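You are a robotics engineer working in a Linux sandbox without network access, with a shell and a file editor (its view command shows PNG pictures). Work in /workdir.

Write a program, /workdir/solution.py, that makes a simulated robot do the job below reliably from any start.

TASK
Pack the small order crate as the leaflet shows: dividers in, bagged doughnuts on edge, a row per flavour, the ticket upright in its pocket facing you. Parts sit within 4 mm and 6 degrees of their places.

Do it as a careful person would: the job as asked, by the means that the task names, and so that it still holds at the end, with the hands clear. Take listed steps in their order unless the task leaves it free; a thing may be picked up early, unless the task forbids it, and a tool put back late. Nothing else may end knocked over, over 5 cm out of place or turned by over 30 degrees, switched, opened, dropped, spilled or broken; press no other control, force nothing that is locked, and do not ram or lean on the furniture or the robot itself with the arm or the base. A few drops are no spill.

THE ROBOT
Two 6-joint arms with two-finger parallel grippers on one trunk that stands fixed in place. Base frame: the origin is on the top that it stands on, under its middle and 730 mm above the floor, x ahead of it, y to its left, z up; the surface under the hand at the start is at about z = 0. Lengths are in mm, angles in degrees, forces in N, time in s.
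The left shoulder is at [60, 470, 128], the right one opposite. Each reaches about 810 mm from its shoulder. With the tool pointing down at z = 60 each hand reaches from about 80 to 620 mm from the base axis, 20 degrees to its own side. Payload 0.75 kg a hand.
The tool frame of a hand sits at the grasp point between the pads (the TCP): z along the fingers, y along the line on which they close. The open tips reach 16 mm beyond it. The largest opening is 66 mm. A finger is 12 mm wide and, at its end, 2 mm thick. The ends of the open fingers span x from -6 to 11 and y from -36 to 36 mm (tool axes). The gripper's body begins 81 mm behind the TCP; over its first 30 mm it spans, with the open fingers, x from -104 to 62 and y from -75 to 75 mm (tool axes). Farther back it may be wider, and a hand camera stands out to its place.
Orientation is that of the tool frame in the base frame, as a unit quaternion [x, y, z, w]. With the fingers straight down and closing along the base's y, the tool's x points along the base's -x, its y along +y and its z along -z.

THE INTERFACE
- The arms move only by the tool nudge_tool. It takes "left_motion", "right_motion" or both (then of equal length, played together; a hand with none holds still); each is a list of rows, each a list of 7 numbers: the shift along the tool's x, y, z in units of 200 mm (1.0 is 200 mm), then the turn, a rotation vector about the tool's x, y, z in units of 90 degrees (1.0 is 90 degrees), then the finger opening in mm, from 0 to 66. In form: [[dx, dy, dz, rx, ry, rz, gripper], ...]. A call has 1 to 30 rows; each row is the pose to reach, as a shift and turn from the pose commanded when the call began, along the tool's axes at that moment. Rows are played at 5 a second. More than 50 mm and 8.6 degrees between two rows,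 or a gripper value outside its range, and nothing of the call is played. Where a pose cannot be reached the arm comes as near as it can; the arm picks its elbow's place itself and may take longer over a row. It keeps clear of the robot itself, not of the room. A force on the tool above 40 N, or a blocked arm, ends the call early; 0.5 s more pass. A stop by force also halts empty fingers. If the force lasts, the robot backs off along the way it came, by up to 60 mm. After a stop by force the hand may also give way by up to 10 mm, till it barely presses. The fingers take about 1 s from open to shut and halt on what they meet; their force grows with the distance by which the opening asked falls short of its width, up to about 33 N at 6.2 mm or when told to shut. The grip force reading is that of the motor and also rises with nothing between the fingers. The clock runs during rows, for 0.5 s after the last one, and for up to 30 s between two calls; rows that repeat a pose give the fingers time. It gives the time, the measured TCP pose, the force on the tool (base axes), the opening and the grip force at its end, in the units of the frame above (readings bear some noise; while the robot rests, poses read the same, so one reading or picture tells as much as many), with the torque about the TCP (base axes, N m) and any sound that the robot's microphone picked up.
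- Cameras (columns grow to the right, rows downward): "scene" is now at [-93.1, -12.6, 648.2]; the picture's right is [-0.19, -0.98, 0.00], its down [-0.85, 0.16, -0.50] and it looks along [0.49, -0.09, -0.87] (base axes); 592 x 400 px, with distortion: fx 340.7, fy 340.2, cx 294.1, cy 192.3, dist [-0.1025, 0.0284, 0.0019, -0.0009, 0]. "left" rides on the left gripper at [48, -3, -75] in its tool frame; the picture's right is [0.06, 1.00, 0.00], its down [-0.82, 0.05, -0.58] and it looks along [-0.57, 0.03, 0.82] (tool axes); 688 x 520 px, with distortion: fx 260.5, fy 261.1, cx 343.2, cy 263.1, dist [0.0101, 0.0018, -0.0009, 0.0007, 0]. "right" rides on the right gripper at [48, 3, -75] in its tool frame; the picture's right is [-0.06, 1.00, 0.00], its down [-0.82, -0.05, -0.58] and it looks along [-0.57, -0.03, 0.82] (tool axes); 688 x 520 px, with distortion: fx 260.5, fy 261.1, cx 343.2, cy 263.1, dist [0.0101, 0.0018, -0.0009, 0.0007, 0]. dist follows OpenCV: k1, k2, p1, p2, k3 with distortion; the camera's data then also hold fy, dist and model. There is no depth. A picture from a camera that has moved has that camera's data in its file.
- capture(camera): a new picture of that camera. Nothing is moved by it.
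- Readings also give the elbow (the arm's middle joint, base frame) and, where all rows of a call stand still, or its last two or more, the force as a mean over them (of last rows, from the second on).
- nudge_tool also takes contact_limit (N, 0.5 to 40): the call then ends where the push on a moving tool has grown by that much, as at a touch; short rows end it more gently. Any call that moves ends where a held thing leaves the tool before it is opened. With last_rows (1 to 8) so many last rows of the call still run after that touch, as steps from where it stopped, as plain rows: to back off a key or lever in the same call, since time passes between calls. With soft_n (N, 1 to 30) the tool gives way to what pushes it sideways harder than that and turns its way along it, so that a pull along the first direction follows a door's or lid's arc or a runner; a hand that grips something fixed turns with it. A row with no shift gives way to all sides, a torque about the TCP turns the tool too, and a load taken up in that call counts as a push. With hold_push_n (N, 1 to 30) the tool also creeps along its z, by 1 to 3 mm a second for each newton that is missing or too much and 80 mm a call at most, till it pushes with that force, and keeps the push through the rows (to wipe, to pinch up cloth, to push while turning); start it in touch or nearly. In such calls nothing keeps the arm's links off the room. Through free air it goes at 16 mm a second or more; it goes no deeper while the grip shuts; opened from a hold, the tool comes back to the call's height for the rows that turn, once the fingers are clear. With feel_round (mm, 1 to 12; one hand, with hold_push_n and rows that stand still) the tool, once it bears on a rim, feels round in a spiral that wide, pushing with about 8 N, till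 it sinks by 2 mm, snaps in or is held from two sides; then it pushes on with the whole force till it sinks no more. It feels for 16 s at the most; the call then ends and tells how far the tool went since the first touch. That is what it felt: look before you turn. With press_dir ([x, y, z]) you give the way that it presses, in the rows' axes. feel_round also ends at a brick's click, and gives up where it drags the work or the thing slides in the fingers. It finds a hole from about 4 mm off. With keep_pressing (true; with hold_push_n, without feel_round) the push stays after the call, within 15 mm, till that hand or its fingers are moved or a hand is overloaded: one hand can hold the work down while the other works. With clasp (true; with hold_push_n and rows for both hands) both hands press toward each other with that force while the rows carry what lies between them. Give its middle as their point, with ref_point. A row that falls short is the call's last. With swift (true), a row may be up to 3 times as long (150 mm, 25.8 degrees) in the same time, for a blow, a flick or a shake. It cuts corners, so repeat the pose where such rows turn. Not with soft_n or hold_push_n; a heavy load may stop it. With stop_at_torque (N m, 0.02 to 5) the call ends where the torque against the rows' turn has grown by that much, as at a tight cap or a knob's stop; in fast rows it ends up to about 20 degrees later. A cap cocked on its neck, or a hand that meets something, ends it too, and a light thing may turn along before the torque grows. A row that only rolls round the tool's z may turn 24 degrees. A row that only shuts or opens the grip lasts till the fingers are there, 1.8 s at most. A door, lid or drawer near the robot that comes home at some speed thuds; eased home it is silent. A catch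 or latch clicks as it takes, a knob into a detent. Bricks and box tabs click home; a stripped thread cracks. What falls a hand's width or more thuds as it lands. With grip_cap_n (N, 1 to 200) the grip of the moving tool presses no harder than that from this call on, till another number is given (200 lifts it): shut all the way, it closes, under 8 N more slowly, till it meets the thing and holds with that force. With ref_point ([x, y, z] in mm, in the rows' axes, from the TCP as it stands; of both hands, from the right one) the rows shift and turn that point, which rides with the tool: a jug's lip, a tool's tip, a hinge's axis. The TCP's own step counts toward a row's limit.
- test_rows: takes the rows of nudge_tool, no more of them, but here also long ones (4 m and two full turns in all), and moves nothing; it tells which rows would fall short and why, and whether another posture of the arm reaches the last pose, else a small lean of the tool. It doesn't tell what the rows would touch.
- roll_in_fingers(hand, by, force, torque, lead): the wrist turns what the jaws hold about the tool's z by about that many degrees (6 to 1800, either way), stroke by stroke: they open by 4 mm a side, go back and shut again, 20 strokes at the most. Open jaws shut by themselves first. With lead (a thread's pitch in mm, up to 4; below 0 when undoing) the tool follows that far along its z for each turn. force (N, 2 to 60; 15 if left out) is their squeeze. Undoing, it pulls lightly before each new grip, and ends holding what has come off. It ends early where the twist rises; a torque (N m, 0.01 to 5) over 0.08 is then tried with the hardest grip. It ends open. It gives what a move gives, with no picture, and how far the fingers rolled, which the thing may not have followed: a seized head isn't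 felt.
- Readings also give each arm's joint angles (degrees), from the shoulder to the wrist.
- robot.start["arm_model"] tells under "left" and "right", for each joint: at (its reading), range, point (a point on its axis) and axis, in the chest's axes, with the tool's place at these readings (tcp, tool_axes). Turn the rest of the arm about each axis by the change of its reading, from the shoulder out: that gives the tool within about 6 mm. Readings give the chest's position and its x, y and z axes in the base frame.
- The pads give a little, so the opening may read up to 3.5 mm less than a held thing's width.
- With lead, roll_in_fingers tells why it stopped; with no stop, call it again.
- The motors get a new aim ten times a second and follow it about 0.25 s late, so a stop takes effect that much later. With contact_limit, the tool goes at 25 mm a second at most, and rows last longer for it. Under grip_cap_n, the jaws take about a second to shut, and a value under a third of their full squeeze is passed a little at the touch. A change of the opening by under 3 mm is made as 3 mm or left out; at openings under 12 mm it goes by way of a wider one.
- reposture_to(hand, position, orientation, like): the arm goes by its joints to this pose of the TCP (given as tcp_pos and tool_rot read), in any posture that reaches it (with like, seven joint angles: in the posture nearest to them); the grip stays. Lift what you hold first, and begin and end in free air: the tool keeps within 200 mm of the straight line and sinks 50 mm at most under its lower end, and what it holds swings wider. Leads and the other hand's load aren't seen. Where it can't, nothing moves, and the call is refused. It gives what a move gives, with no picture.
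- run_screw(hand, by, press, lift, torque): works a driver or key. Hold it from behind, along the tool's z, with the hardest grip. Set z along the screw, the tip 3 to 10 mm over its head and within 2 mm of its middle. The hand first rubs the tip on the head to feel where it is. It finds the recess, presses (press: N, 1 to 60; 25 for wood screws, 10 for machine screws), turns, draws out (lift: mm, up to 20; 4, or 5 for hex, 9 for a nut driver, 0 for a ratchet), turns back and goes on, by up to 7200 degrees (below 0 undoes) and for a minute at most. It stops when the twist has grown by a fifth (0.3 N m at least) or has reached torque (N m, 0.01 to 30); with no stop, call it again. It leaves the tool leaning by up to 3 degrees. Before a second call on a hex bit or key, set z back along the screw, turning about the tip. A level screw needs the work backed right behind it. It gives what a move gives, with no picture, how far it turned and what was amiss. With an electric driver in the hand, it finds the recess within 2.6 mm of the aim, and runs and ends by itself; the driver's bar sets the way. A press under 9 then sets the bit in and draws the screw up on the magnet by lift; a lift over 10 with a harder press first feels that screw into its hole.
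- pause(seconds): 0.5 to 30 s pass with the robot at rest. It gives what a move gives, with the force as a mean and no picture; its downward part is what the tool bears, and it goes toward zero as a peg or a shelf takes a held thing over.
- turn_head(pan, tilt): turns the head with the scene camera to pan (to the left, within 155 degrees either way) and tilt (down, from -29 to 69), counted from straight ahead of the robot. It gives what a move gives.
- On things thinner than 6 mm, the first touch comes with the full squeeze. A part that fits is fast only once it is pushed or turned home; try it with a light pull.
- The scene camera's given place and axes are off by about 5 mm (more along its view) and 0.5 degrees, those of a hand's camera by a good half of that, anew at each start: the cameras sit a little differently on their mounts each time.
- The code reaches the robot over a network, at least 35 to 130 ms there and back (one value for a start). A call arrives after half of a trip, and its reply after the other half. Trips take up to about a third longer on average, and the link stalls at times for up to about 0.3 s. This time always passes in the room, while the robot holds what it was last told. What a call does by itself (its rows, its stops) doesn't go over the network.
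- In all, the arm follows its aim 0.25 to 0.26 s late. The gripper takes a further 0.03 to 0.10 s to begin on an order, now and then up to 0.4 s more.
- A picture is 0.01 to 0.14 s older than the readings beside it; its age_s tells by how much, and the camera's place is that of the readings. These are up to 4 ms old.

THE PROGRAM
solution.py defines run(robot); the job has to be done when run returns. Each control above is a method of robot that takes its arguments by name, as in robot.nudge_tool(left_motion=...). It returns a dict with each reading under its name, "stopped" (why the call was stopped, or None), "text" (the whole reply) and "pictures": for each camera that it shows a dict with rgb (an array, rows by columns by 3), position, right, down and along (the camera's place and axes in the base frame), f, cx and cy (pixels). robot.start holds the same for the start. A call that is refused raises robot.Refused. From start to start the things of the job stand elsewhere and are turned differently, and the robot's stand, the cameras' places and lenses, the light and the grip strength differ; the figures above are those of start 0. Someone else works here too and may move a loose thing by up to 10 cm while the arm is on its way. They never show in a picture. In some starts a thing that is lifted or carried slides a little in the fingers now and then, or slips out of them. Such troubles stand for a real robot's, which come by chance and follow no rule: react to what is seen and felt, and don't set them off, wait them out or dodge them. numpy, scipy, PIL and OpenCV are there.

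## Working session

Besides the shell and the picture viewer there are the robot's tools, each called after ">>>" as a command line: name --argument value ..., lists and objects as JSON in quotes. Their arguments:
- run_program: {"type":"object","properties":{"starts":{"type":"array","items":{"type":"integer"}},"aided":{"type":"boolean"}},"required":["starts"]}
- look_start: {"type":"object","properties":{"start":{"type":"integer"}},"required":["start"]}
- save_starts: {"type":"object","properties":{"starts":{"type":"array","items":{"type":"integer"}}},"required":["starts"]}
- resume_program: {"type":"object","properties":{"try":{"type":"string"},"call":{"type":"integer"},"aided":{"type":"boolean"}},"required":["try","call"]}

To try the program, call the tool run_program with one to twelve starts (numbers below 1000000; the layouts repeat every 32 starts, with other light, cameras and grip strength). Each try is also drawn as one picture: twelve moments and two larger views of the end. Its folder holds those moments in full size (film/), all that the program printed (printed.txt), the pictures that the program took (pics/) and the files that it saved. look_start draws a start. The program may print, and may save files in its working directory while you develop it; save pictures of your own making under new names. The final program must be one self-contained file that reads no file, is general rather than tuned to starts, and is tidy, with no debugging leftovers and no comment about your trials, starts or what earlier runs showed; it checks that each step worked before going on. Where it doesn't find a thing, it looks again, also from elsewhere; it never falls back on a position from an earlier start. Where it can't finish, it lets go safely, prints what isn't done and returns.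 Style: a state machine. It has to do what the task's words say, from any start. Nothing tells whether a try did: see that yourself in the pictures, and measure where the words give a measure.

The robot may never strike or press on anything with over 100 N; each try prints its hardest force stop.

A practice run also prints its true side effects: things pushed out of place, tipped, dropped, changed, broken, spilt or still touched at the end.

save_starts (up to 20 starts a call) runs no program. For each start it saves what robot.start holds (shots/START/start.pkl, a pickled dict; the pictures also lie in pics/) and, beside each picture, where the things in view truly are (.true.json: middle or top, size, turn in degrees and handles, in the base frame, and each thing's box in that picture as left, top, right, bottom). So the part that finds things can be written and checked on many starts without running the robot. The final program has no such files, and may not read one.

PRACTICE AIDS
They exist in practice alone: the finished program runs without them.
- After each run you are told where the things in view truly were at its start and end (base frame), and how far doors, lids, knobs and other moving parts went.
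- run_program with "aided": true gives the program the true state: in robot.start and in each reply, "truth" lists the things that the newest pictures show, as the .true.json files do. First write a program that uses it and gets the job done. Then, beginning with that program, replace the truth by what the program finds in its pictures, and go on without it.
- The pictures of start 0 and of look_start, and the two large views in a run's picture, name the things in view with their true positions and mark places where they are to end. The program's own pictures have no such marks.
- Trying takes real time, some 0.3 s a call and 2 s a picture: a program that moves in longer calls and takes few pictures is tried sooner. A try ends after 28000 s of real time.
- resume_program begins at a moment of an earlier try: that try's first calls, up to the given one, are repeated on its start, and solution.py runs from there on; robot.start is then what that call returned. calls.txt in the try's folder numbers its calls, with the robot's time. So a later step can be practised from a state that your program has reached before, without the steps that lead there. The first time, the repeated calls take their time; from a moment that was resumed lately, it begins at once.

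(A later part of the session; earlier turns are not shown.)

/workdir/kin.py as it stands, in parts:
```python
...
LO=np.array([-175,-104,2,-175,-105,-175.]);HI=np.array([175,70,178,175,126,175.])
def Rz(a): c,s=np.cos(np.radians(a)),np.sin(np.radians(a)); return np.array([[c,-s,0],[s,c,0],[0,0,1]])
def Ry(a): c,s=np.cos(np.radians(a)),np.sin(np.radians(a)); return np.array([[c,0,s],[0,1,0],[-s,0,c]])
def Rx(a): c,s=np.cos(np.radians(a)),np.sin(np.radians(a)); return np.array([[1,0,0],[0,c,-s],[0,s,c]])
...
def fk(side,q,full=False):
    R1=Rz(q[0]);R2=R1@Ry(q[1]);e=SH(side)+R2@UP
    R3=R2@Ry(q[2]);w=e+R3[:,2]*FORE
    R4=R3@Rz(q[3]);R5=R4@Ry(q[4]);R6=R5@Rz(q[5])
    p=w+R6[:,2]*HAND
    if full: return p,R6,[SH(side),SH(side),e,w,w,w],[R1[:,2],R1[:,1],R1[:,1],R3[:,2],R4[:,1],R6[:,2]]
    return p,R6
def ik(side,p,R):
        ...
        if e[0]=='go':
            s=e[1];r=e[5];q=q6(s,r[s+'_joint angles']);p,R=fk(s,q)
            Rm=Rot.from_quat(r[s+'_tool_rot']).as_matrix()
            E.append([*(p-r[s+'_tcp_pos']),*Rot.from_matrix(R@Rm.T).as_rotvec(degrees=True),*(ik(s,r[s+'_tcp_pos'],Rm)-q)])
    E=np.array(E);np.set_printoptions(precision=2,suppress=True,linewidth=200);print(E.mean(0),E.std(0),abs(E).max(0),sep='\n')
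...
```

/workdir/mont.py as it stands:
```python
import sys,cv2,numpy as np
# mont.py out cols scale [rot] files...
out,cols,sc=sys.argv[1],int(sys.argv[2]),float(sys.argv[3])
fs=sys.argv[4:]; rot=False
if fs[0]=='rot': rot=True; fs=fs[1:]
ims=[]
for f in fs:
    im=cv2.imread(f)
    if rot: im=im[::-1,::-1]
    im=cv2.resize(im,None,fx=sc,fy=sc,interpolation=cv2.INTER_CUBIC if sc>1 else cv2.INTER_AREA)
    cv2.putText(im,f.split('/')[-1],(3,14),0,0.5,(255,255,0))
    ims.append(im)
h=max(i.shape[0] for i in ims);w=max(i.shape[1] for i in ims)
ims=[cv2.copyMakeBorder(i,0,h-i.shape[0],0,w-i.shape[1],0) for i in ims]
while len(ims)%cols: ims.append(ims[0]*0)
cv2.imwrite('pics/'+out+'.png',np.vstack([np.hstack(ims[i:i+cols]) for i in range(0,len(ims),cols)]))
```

View /workdir/pics/a.png

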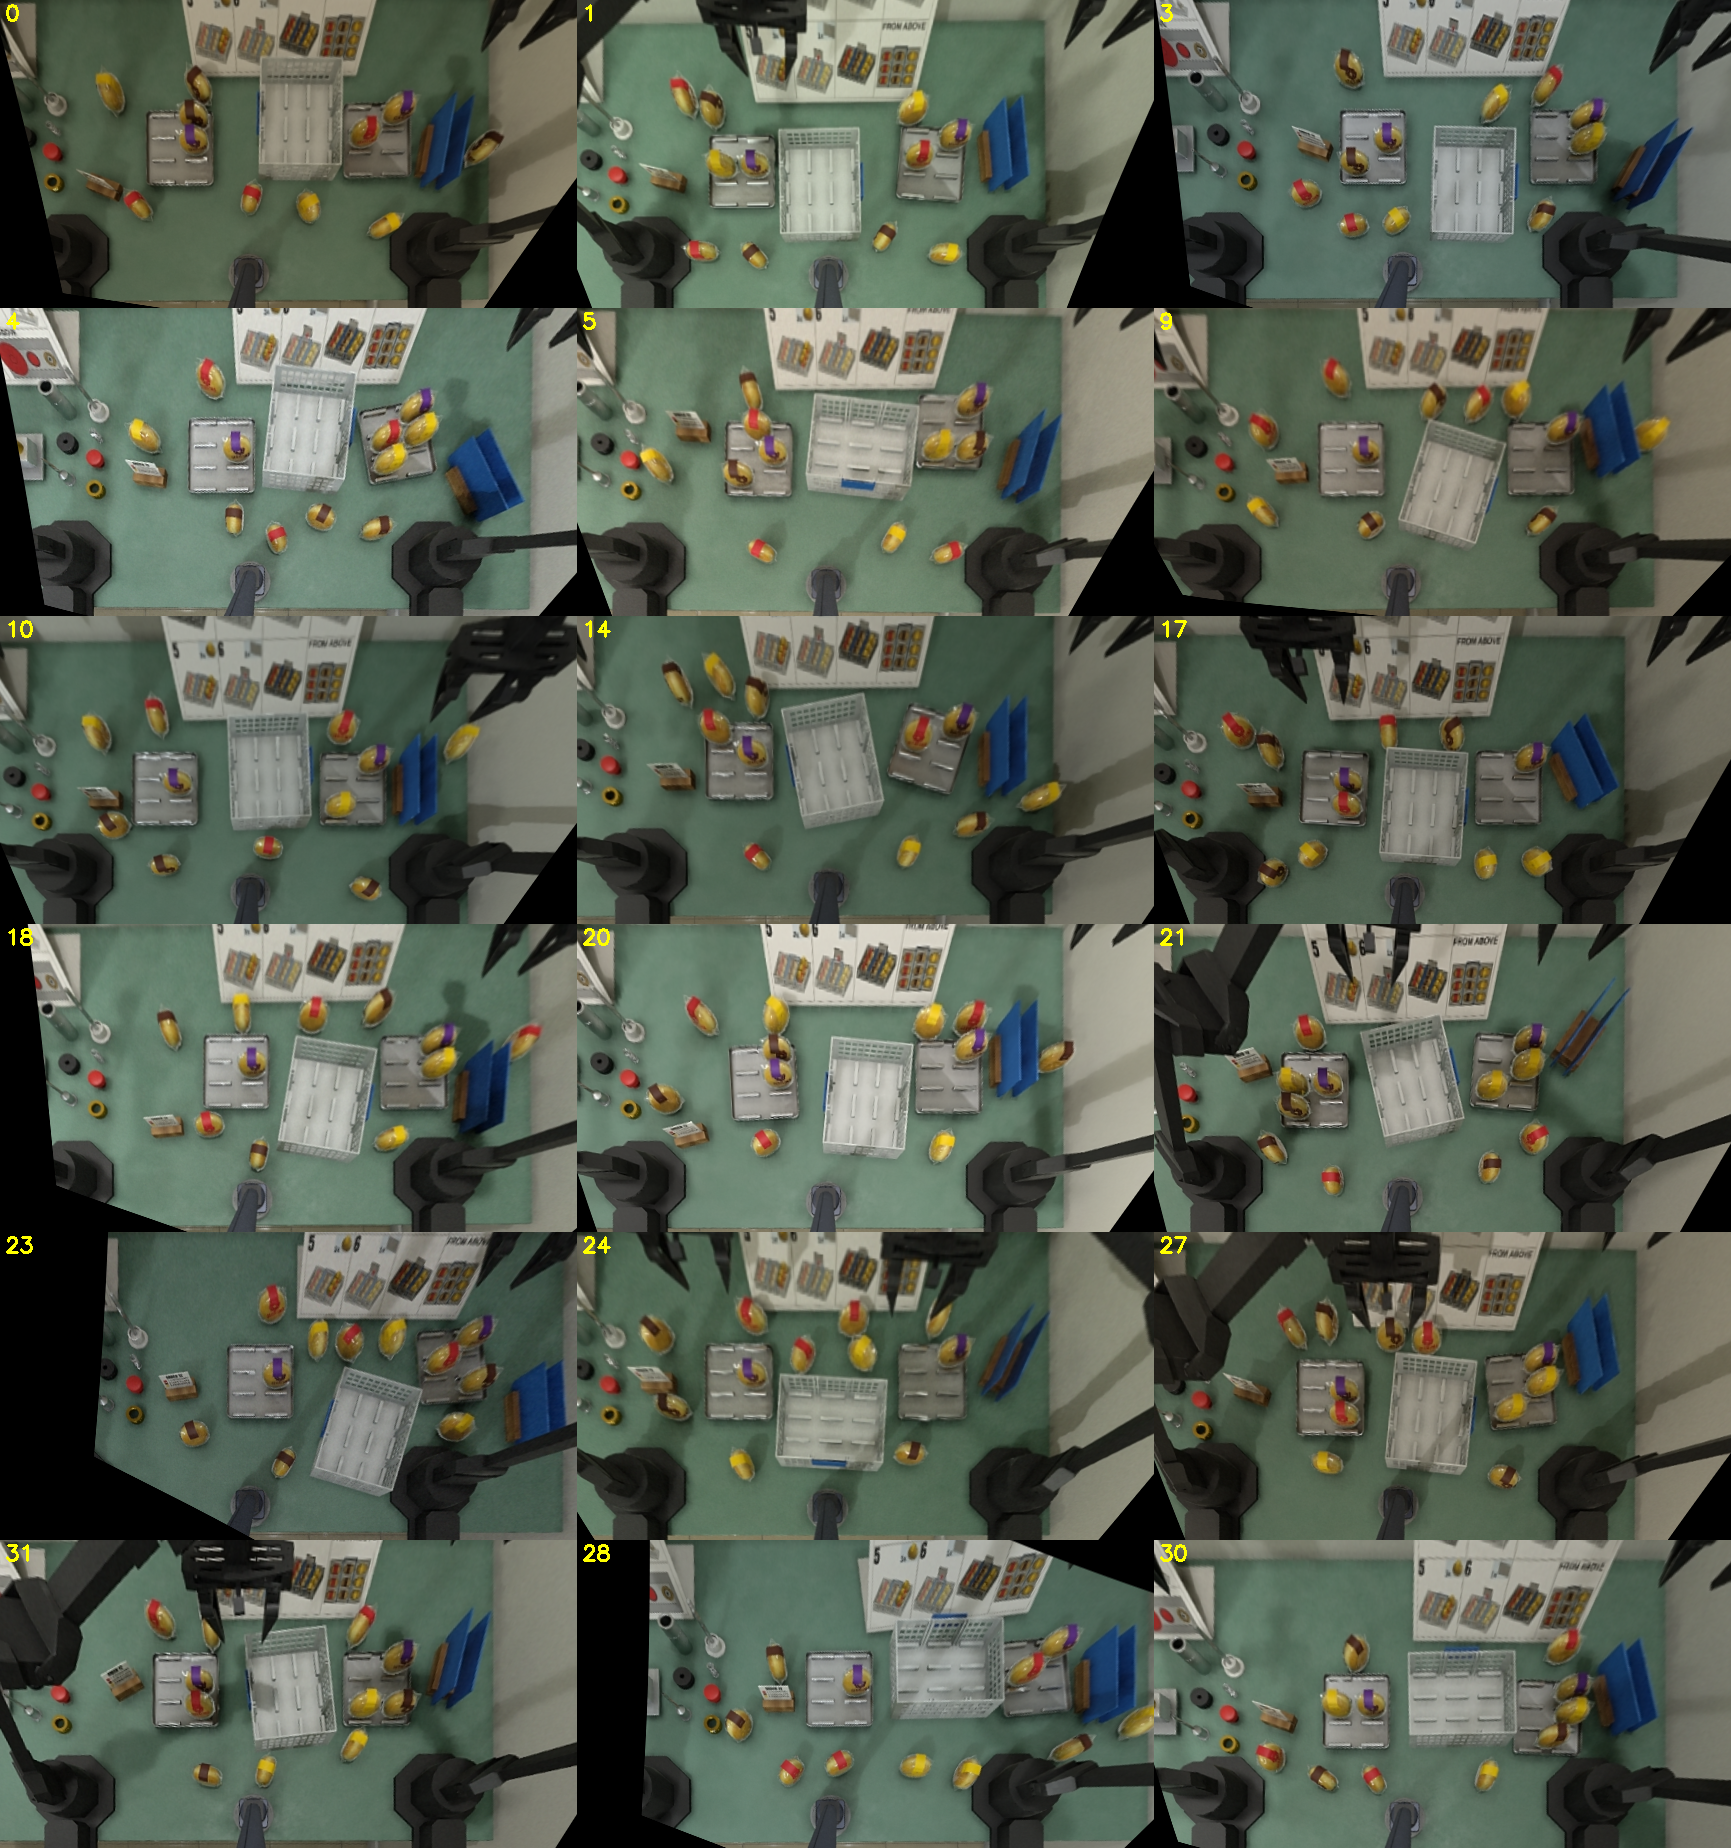

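```bash
cd /workdir
cat > devlib.py <<'E'
import numpy as np, os, sys, pickle
from kin import *
np.set_printoptions(precision=1,suppress=True,linewidth=200)
def down(yaw=0,pitch=0,roll=0):
    return Rz(yaw)@Ry(-pitch)@Rx(roll)@np.diag([-1.,1,-1])
def rv(M): return Rot.from_matrix(M).as_rotvec(degrees=True)
def rm(v): return Rot.from_rotvec(v,degrees=True).as_matrix()
LOG=[]
def save(): pickle.dump(LOG,open('log.pkl','wb'))
class Arm:
    def __init__(s,robot,side):
        s.r=robot;s.side=side;s.g=66;s.last=robot.start; s.sync()
    def meas(s): return np.array(s.last[s.side+'_tcp_pos']),Rot.from_quat(s.last[s.side+'_tool_rot']).as_matrix()
    def sync(s):
        s.p,s.R=s.meas()
        s.last=s.r.reposture_to(hand=s.side,position=list(s.p),orientation=list(Rot.from_matrix(s.R).as_quat()),like=s.last[s.side+'_joint angles'])
        s.q=ik(s.side,s.p,s.R)
        LOG.append(('go',s.side,s.p,s.R,s.g,s.last,s.q))
    def path(s,poses,g=None,hold=0,quiet=False,**kw):
        g=s.g if g is None else g
        poses=poses+[poses[-1]]*hold
        while poses:
            now,poses=poses[:30],poses[30:]
            rows=[[*(s.R.T@(p-s.p)/200),*(rv(s.R.T@R)/90),g] for p,R in now]
            r=s.r.nudge_tool(**{s.side+'_motion':rows},**kw)
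            s.p,s.R=now[-1];s.g=g;s.last=r;s.q=ik(s.side,s.p,s.R)
            LOG.append(('go',s.side,s.p,s.R,g,r,s.q))
            bad=[k+str(v) for k,v in r.items() if 'reach' in k or 'short' in k]
            if bad or r['stopped']: print('!!',bad,r['stopped']); s.sync(); break
        p,R=s.meas()
        if not quiet: print(s.side[0],s.p,'t',r['time_s'],'err',p-s.p,rv(R@s.R.T),'F',r[s.side+'_ft_force'],r[s.side+'_grip_width'],r[s.side+'_gripper_force'],[v for k,v in r.items() if 'sound' in k or 'hear' in k])
        return r
    def go(s,p,R=None,g=None,step=40,**kw):
        R=s.R if R is None else R;p=np.array(p,float)
        w=rv(s.R.T@R);n=int(max(np.linalg.norm(p-s.p)/step,np.linalg.norm(w)/7*40/step))+1
        poses=[(s.p+(p-s.p)*k/n,s.R@rm(w*k/n)) for k in range(1,n+1)]
        for P in poses:
            q=ik(s.side,*P)
            if q is None or (q<LO).any() or (q>HI).any() or q[2]<16: print('unreachable',p,q);return None
        return s.path(poses,g,**kw)
    def goq(s,q,g=None,speed=1,**kw):
        q=np.array(q,float)
        if (q<LO).any() or (q>HI).any(): print('limit',q);return
        n=1
        while True:
            P=[fk(s.side,s.q+(q-s.q)*k/n) for k in range(n+1)]
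            if all(np.linalg.norm(a[0]-b[0])<45*speed and np.linalg.norm(rv(a[1].T@b[1]))<8*speed for a,b in zip(P,P[1:])): break
            n+=1
        return s.path(P[1:],g,**kw)
    def goj(s,p,R,**kw):
        q=ik(s.side,p,R)
        if q is None: print('unreachable',p);return
        return s.goq(q,**kw)
    def cap(s,cam=None):
        r=s.r.capture(camera=cam or s.side)
        LOG.append(('cap',cam or s.side,r,s.last))
        return r
E
cat > solution.py <<'E'
import sys; sys.path.insert(0,'/workdir')
from devlib import *
def run(robot):
    LOG.append(('start',robot.start))
    L=Arm(robot,'left');R=Arm(robot,'right')
    L.goj([300,420,250],down(0))
    rng=np.random.default_rng(0)
    for p in ([350,-90,170],[250,-380,200]):
        R.goj(p,down(20,0))
        q0=R.q.copy()
        for j in range(6):
            for d in [.3]*6+[-.3]*12+[.3]*6:
                q=R.q.copy();q[j]+=d*(1 if j<3 else 1.5);R.goq(q,quiet=True)
    for k in range(30):
        r=rng.uniform(250,520);a=np.radians(rng.uniform(0,70))
        R.goj([60+r*np.cos(a),-470+r*np.sin(a),rng.uniform(150,200)],down(rng.uniform(-40,120),rng.uniform(-5,15),rng.uniform(-10,10)),quiet=True)
        if k%3==0:
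            r=robot.pause(seconds=2);LOG.append(('pause','right',r))
    # crate: wall at crate -y (right side), crate yaw 11
    c=np.array([301,-6,0.]);w=c+Rz(11)@[0,-98.5,0]
    R.goj(w+[0,0,150],down(11));R.cap()
    R.go(w+[0,0,58],step=20,g=40);R.cap()
    R.go(R.p,g=0,hold=6);R.cap()
    R.go(w+[0,0,90],step=10);R.cap();R.cap('scene');print(robot.pause(seconds=1)['right_ft_force'])
    R.go(w+[0,0,165],step=15);R.cap();R.cap('scene');print(robot.pause(seconds=1)['right_ft_force'])
    c2=np.array([300,-40,0])
    R.path([(c+(c2-c)*t+Rz(11-101*t)@[0,-98.5,165],down(11-101*t)) for t in np.linspace(0,1,25)[1:]]);R.cap();R.cap('scene')
    R.go(R.p*[1,1,0]+[0,0,58],step=10)
    R.go(R.p,g=30,hold=4)
    R.go(R.p+[0,0,130]);R.cap();R.cap('scene')
    save()
E
```

```text
(no output)
```

>>> run_program --starts '[14]' --aided true

```text
start 14: the program ran to its end; ended at 359 s after 355 calls; force stops 0; side effects: none; picture: runs/006_start14/film.png
truly, at the start (base frame, mm): small order crate middle [301.0, -6.0, 37.0], turned 11.0 degrees; sealed strawberry doughnut middle [80.0, 176.0, 36.0], turned 45.0 degrees; sealed strawberry doughnut middle [389.0, 273.0, 40.0], turned 91.0 degrees; sealed strawberry doughnut middle [368.0, -216.0, 40.0], turned -108.0 degrees; sealed chocolate doughnut middle [500.0, 365.0, 36.0], turned -165.0 degrees; sealed chocolate doughnut middle [467.0, 173.0, 36.0], turned -20.0 degrees; sealed chocolate doughnut middle [153.0, -350.0, 36.0], turned 95.0 degrees; sealed pineapple doughnut middle [516.0, 263.0, 36.0], turned 47.0 degrees; sealed pineapple doughnut middle [90.0, -194.0, 36.0], turned 166.0 degrees; sealed pineapple doughnut middle [219.0, -514.0, 36.0], turned -76.0 degrees; crate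 divider middle [328.0, -402.0, 46.0], turned -90.0 degrees; crate divider middle [328.0, -442.0, 46.0], turned -90.0 degrees; order ticket middle [283.0, 384.0, 39.0], turned -89.0 degrees; piston middle [448.0, 550.0, 62.0], turned -90.0 degrees; return spring middle [378.0, 550.0, 15.0], turned -90.0 degrees; divider holder middle [328.0, -422.0, 13.0], turned -90.0 degrees
truly, at the end (base frame, mm): small order crate middle [293.0, -48.0, 46.0], turned -94.0 degrees; sealed strawberry doughnut middle [80.0, 176.0, 36.0], turned 45.0 degrees; sealed strawberry doughnut middle [389.0, 273.0, 40.0], turned 91.0 degrees; sealed strawberry doughnut middle [369.0, -218.0, 40.0], turned -109.0 degrees; sealed chocolate doughnut middle [500.0, 365.0, 36.0], turned -165.0 degrees; sealed chocolate doughnut middle [467.0, 173.0, 36.0], turned -20.0 degrees; sealed chocolate doughnut middle [153.0, -350.0, 36.0], turned 95.0 degrees; sealed pineapple doughnut middle [516.0, 263.0, 36.0], turned 47.0 degrees; sealed pineapple doughnut middle [90.0, -194.0, 36.0], turned 166.0 degrees; sealed pineapple doughnut middle [219.0, -514.0, 36.0], turned -76.0 degrees; crate divider middle [328.0, -402.0, 46.0], turned -90.0 degrees; crate divider middle [328.0, -442.0, 46.0], turned -90.0 degrees; order ticket middle [283.0, 384.0, 39.0], turned -89.0 degrees; ticket holder middle [283.0, 384.0, 12.0], turned -89.0 degrees; plunger knob middle [316.0, 550.0, 15.0], turned -90.0 degrees; return spring middle [378.0, 550.0, 15.0], turned -90.0 degrees
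l [300. 420. 250.] t 2.8 err [ 3.7  1.3 -6.4] [ 0.1  1.1 -0. ] F [2.1, -0.8, 0.6] 65.9 0.1 []
r [350. -90. 170.] t 5.5 err [ 0.8 -3.  -5.1] [-0.6  0.6  0. ] F [-2.2, -3.0, -0.8] 65.9 0.1 []
r [ 250. -380.  200.] t 121.0 err [ 0.9  2.7 -4.7] [-0.8  1.3 -0.1] F [1.0, 0.9, 1.3] 65.9 0.0 []
r [ 319.8 -102.7  150. ] t 336.4 err [ -0.5  -0.5 -19.8] [-2.   1.6  0.3] F [2.8, 3.0, 0.7] 65.9 0.0 []
r [ 319.8 -102.7   58. ] t 338.1 err [-1.3 -0.3 -1.8] [-0.1  0.1  0. ] F [-0.1, 0.5, 0.8] 40.0 0.1 []
r [ 319.8 -102.7   58. ] t 340.8 err [-1.9 -0.8 -4.4] [-0.5  0.3  0.4] F [-1.0, -1.9, 4.0] 2.9 20.5 []
r [ 319.8 -102.7   90. ] t 342.2 err [ -5.2  -6.  -26.4] [-3.   2.   0.1] F [0.7, -1.0, -4.2] 2.7 20.9 []
[0.3, -0.9, -3.5]
r [ 319.8 -102.7  165. ] t 345.7 err [ -2.6  -2.1 -28.9] [-3.2  2.1  0. ] F [0.3, 1.0, -4.4] 2.8 21.1 []
[0.7, 1.0, -3.7]
r [201.5 -40.  165. ] t 352.8 err [-2.  -3.1 -7.7] [-1.1  0.4 -0. ] F [-0.7, -4.9, -3.4] 2.9 21.0 []
r [201.5 -40.   58. ] t 355.8 err [-2.2  0.1  3.2] [ 0.2 -0.1 -0. ] F [-1.6, -2.7, 11.3] 3.2 21.2 []
r [201.5 -40.   58. ] t 357.8 err [-2.7 -1.1 -3.8] [-0.5  0.2 -0. ] F [-1.0, -0.8, 1.0] 30.1 0.1 []
r [201.5 -40.  188. ] t 359.1 err [ -1.3  -0.1 -23.7] [-3.   0.9 -0.2] F [-0.1, 0.2, -1.6] 30.1 0.2 []
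```

```bash
cd /workdir; P=runs/006_start14/pics; ls $P/*.png | xargs -n1 basename | tr '\n' ' '; python3 mont.py a 4 0.7 $(ls $P/*.png | tail -11)
cat > fr.py <<'E'
import pickle,sys
from devlib import *
np.set_printoptions(precision=2,suppress=True,linewidth=220)
L=pickle.load(open(sys.argv[1],'rb'))
G=[e for e in L if e[0] in('go','pause') and e[1]=='right']
def qm(r): return ik('right',r['right_tcp_pos'],Rot.from_quat(r['right_tool_rot']).as_matrix())
i=2
for p in range(2):
    for j in range(6):
        print(p,j,np.array([qm(G[k][5])[j]-G[k][6][j] for k in range(i-1,i+24)]));i+=24
    i+=1
i-=1
prev=G[i-1][6]
for e in G[i:i+40]:
    if e[0]=='pause': print(' '*49,'pause',qm(e[2])-prev)
    else: print(np.round(e[6]).astype(int),np.round(e[6]-prev).astype(int),qm(e[5])-e[6]);prev=e[6]
E
python3 fr.py runs/006_start14/log.pkl
```

```text
000_left.png 000_right.png 000_scene.png 375_right.png 377_right.png 379_right.png 381_right.png 382_scene.png 385_right.png 386_scene.png 389_right.png 390_scene.png 394_right.png 395_scene.png 0 0 [-0.35 -0.31 -0.19 -0.23 -0.16 -0.14 -0.32  0.02  0.17  0.11  0.13  0.21  0.33  0.28  0.11  0.22  0.24  0.25  0.29  0.01  0.05 -0.09 -0.14 -0.1  -0.13]
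0 1 [ 0.52  0.3  -0.05 -0.33  0.05 -0.1  -0.17  0.17  0.45  0.72  1.02  1.33  1.58  1.91  2.14  2.46  2.64  2.62  2.64  2.34  1.99  1.73  1.31  1.12  0.76]
0 2 [0.49 0.51 0.27 0.02 0.44 0.22 0.04 0.32 0.55 0.88 0.88 1.08 0.95 0.69 0.89 0.96 1.   1.01 0.89 0.65 0.41 0.82 0.7  0.46 0.55]
0 3 [-0.04 -0.25 -0.22 -0.18 -0.06 -0.11 -0.48 -0.03  0.02  0.22  0.35  0.23  0.36  0.32  0.28  0.25  0.37  0.33  0.22 -0.32 -0.12 -0.08 -0.05 -0.5  -0.38]
0 4 [-0.18 -0.42 -0.18 -0.52 -0.23 -0.44 -0.49  0.14  0.39 -0.13  0.18  0.17  0.51  0.19  0.11  0.29  0.38  0.26  0.17 -0.28 -0.29 -0.54 -0.45 -0.91 -0.8 ]
0 5 [-0.03  0.21 -0.03 -0.24 -0.48 -0.22 -0.25  0.32  0.19  0.29  0.45  0.21  0.3   0.63  0.27  0.44  0.7   0.2   0.55  0.06 -0.11 -0.14 -0.6  -0.32 -0.05]
1 0 [ 0.71  0.35 -0.04 -0.17 -0.   -0.24 -0.16  0.06  0.16  0.4   0.08  0.14  0.41  0.19  0.08  0.4   0.67  0.11  0.33  0.14  0.24 -0.02  0.15  0.16  0.05]
1 1 [ 0.58  0.25 -0.03 -0.26 -0.34 -0.52 -0.22  0.13  0.43  0.75  1.05  1.14  1.32  1.18  1.21  1.19  0.95  0.65  0.93  0.58  0.26 -0.06 -0.29 -0.56 -0.64]
1 2 [0.54 0.26 0.12 0.01 0.27 0.14 0.12 0.45 0.72 0.91 0.92 0.74 0.81 1.08 1.08 0.79 0.98 1.01 0.99 0.65 0.31 0.35 0.26 0.3  0.34]
1 3 [ 0.06 -0.25 -0.48 -0.53 -0.15 -0.37 -0.21 -0.01  0.22  0.33 -0.05  0.26  0.26  0.27  0.14  0.19  0.2   0.39  0.15 -0.41 -0.16 -0.11 -0.55 -0.31 -0.15]
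1 4 [ 0.19 -0.25 -0.17 -0.17 -0.15 -0.14 -0.32  0.14  0.29  0.01  0.23  0.05  0.37  0.11  0.25 -0.05  0.26  0.23 -0.03 -0.23 -0.34 -0.3  -0.21 -0.11 -0.35]
1 5 [-0.09 -0.32 -0.3  -0.86 -0.53 -0.53 -0.74 -0.05  0.18  0.56  0.43  0.53  0.65  0.38  0.51  0.49  0.16  0.36  0.11 -0.34 -0.16 -0.36 -0.45 -0.1  -0.33]
[21  5 99 -6 63 60] [ -4  33 -23  -6 -23  55] [ 0.02 -0.41  1.37  0.38  0.36 -0.53]
                                                  pause [ 0.11 -0.16  1.05  0.17  0.29 -0.1 ]
[ 49   2  99   5  65 -62] [  27   -3   -1   11    3 -122] [ 0.01  1.5   1.06 -0.27  0.07  0.44]
[ 3 16 77 -2 74 16] [-45  14 -21  -8   9  77] [ 0.05 -0.23  1.59  0.3  -0.59 -0.69]
[ 33  -8 114  -5  66  54] [ 29 -24  37  -3  -8  39] [-0.49  1.9  -0.25  0.17  0.19 -0.53]
                                                  pause [-0.28  1.6   0.14  0.23  0.04 -0.34]
[ 23  13  78   8  92 -94] [ -10   22  -36   14   26 -149] [ 0.25  0.01  1.11 -0.39 -0.27  0.33]
[ 26  12  89   2  73 -49] [  4  -2  11  -7 -19  45] [-0.25  1.92  0.23  0.26  0.16 -0.53]
[66  3 92 -7 83 50] [40 -8  3 -9 10 99] [-0.4   2.1   0.38  0.41 -0.4  -0.63]
                                                  pause [-0.13  1.93  0.57  0.16 -0.42 -0.31]
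[ 24  12  85   0  85 -79] [ -42    9   -7    7    2 -129] [ 0.25 -0.45  1.4  -0.27 -0.48  0.53]
[ 69 -14 114 -15  85  74] [ 45 -26  28 -15   0 152] [ 0.16  1.33  0.27  0.3  -0.18 -0.24]
[ 12  -8 110  -3  69 -75] [ -57    6   -3   12  -15 -148] [ 0.36 -0.71  1.81 -0.45 -0.29  0.4 ]
                                                  pause [ 0.23 -0.66  1.68 -0.37 -0.32  0.25]
[ 12   3 101   3  78 -42] [ 0 10 -9  6  9 33] [-0.03 -0.26  1.33 -0.23 -0.49 -0.37]
[ 71 -14 118  -9  69  96] [ 59 -17  17 -12  -9 138] [-0.15  1.34  0.16  0.2   0.31 -0.11]
[ 65  -5 107   4  66  35] [ -6  10 -11  13  -3 -61] [ 0.15 -0.25  1.29 -0.07 -0.02  0.3 ]
                                                  pause [ 0.16 -0.13  1.01 -0.09 -0.01  0.32]
[ 30  27  59   7  89 -10] [-35  32 -48   3  23 -45] [ 0.53 -0.79  2.29 -0.42 -0.81  0.67]
[ 51   4  93   0  88 -58] [ 22 -23  34  -6  -1 -48] [-0.1   2.3   0.07  0.37 -0.31  0.37]
[ 61  24  72  16  78 -41] [ 10  20 -21  16 -10  17] [-0.27 -0.14  1.65 -0.26 -0.24 -0.46]
                                                  pause [-0.2   0.1   1.34 -0.17 -0.33 -0.41]
[ 70 -17 114  -3  76 -20] [  9 -41  42 -20  -1  20] [ 0.03  1.44  0.53  0.26 -0.53 -0.05]
[62 18 79  7 77 14] [ -9  34 -35  11   1  34] [ 0.3  -0.41  1.86 -0.33 -0.53 -0.41]
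[ 58 -11 112  -9  89  95] [ -4 -29  33 -16  12  81] [ 0.57  1.37  0.45  0.37 -0.62  0.11]
                                                  pause [ 0.47  1.31  0.63  0.33 -0.63  0.17]
[ 42  22  67 -14  96  71] [-16  33 -46  -5   7 -24] [ 0.27 -0.4   1.67  0.29 -0.45  0.43]
[ 33  -4 101  -5  82 -16] [ -9 -26  34   9 -14 -88] [ 0.34  1.82  0.03 -0.13  0.35  0.53]
[16 22 74  0 78 10] [-17  26 -27   5  -4  26] [ 0.16 -0.33  1.45 -0.2   0.34 -0.27]
                                                  pause [ 0.02 -0.1   1.11  0.    0.29 -0.22]
[39 14 84  0 70 13] [23 -8 11  0 -8  3] [-0.29  2.46  0.08  0.07  0.32 -0.2 ]
[ 26  21  72   0  73 -28] [-13   6 -12   0   3 -41] [ 0.42 -0.39  1.84 -0.09 -0.68  0.73]
[ 60   2 102   8  76 -34] [ 34 -18  30   8   3  -6] [-0.26  1.94  0.37 -0.32 -0.35  0.1 ]
                                                  pause [-0.11  1.73  0.68 -0.29 -0.35  0.07]
[ 23 -17 122   3  77 -42] [-37 -19  20  -4   1  -8] [ 0.58  1.04  0.62  0.07 -0.55  0.29]
[10 30 53 -3 96 40] [-13  47 -69  -6  19  83] [ 0.08 -0.2   1.86  0.16 -0.76 -0.35]
[66  1 97  4 76 56] [ 56 -30  44   7 -20  16] [ 0.03  1.93  0.51 -0.28 -0.2   0.27]
                                                  pause [ 0.06  1.79  0.72 -0.12 -0.31  0.25]
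[ 36  22  72   1  80 -84] [ -31   21  -25   -3    4 -140] [ 0.19 -0.04  1.17  0.1  -0.    0.52]
[ 51  25  65  14  88 -63] [16  3 -7 14  8 21] [ 0.02 -0.56  2.25 -0.27 -1.03 -0.31]
```

View /workdir/pics/a.png

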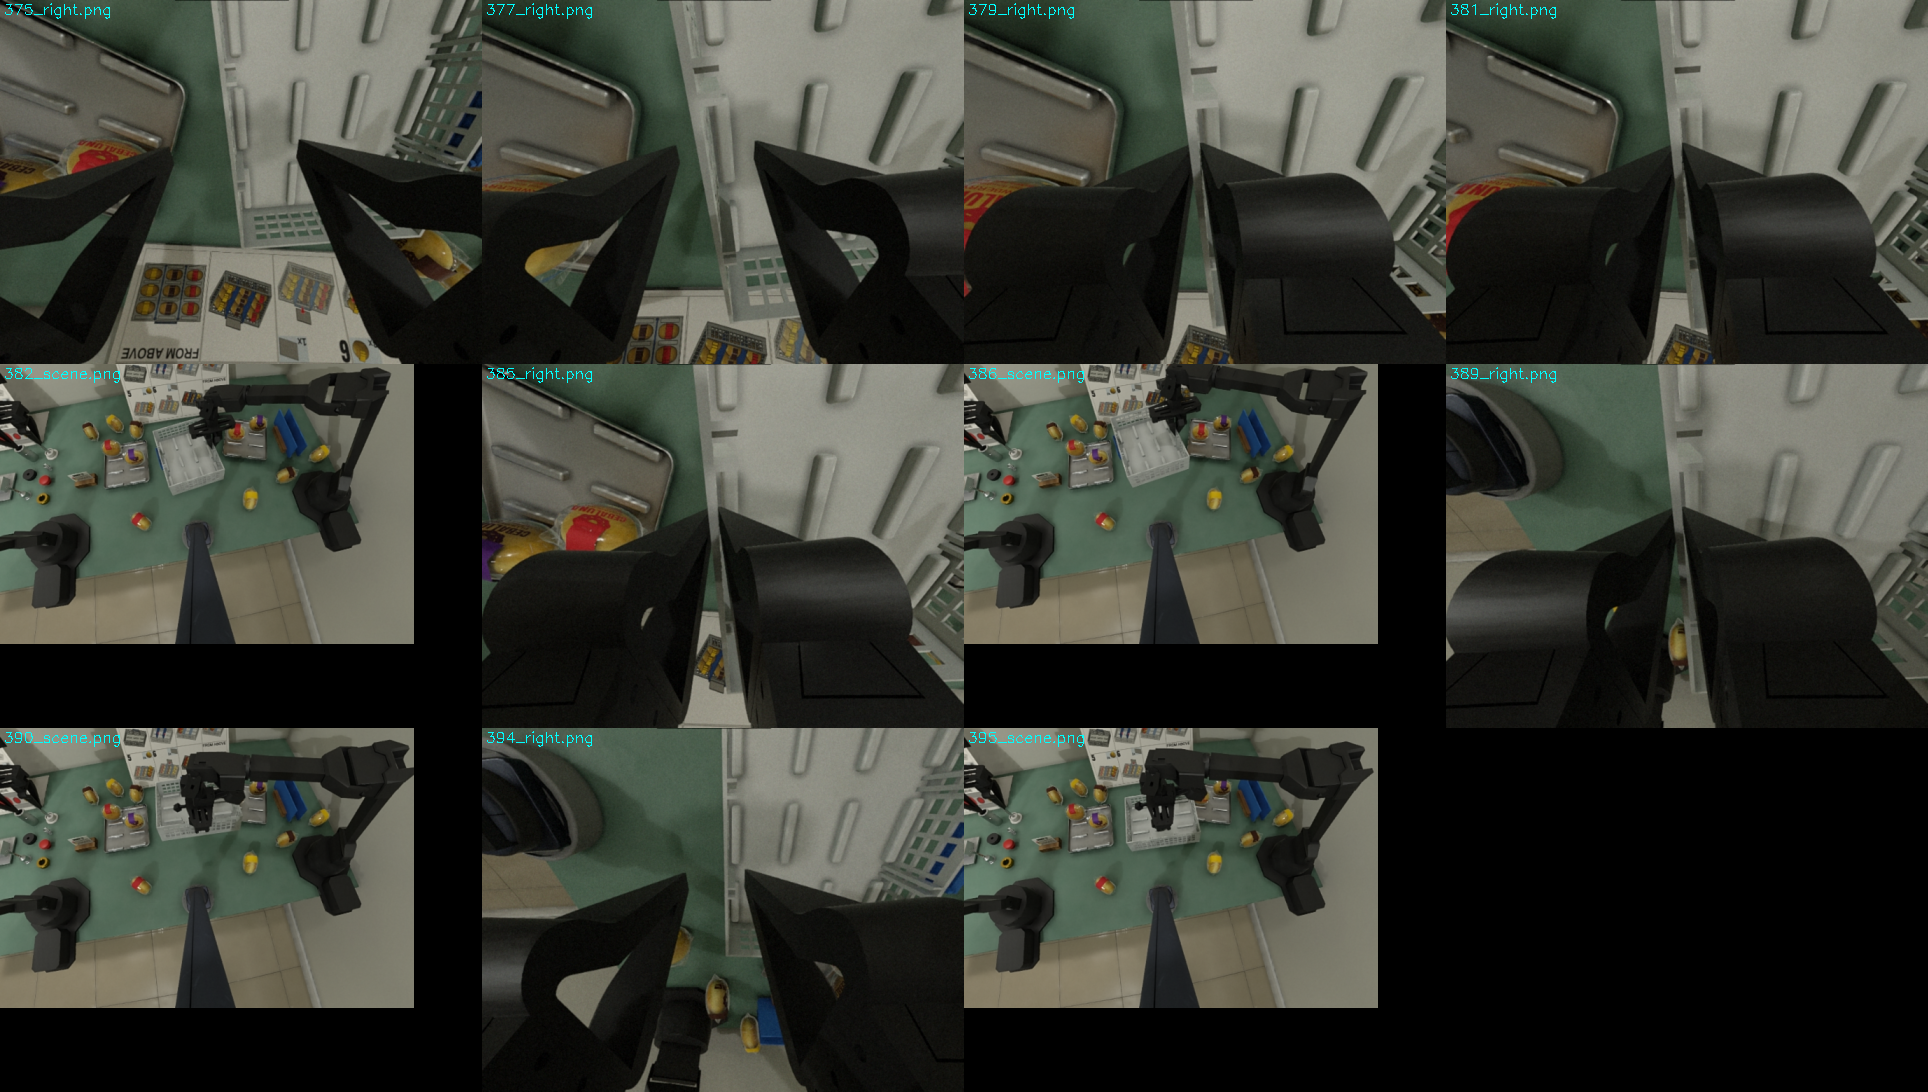

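```bash
cd /workdir
cat > zoom.py <<'E'
import cv2,numpy as np
def crop(f,x0,y0,x1,y1,sc,gam=1.0):
    im=cv2.imread(f) if isinstance(f,str) else f
    im=im[y0:y1,x0:x1]
    im=cv2.resize(im,None,fx=sc,fy=sc,interpolation=cv2.INTER_CUBIC)
    im=np.clip((im/255.)**gam*255,0,255).astype(np.uint8)
    st=20 if sc<5 else 10
    for x in range(-(-x0//st)*st,x1,st): X=int((x-x0+.5)*sc);cv2.line(im,(X,0),(X,6),(0,255,255));cv2.putText(im,str(x),(X-10,18),0,.35,(0,255,255))
    for y in range(-(-y0//st)*st,y1,st): Y=int((y-y0+.5)*sc);cv2.line(im,(0,Y),(6,Y),(0,255,255));cv2.putText(im,str(y),(8,Y+4),0,.35,(0,255,255))
    return im
def grid(ims,cols,out='pics/a.png'):
    h=max(i.shape[0] for i in ims);w=max(i.shape[1] for i in ims)
    ims=[cv2.copyMakeBorder(i,0,h-i.shape[0],0,w-i.shape[1],0) for i in ims]
    while len(ims)%cols: ims.append(ims[0]*0)
    cv2.imwrite(out,np.vstack([np.hstack(ims[i:i+cols]) for i in range(0,len(ims),cols)]))
E
python3 -c "
from zoom import *
P='runs/004_start2/pics/'
grid([crop(P+'023_right.png',270,265,470,380,4),crop(P+'030_right.png',90,90,290,205,4),crop(P+'030_right.png',470,20,670,135,4),crop('runs/005_start2/pics/011_right.png',250,60,450,175,4),crop(P+'020_right.png',260,30,460,145,4),crop(P+'027_right.png',300,200,500,315,4)],2)"
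```

```text
(no output)
```

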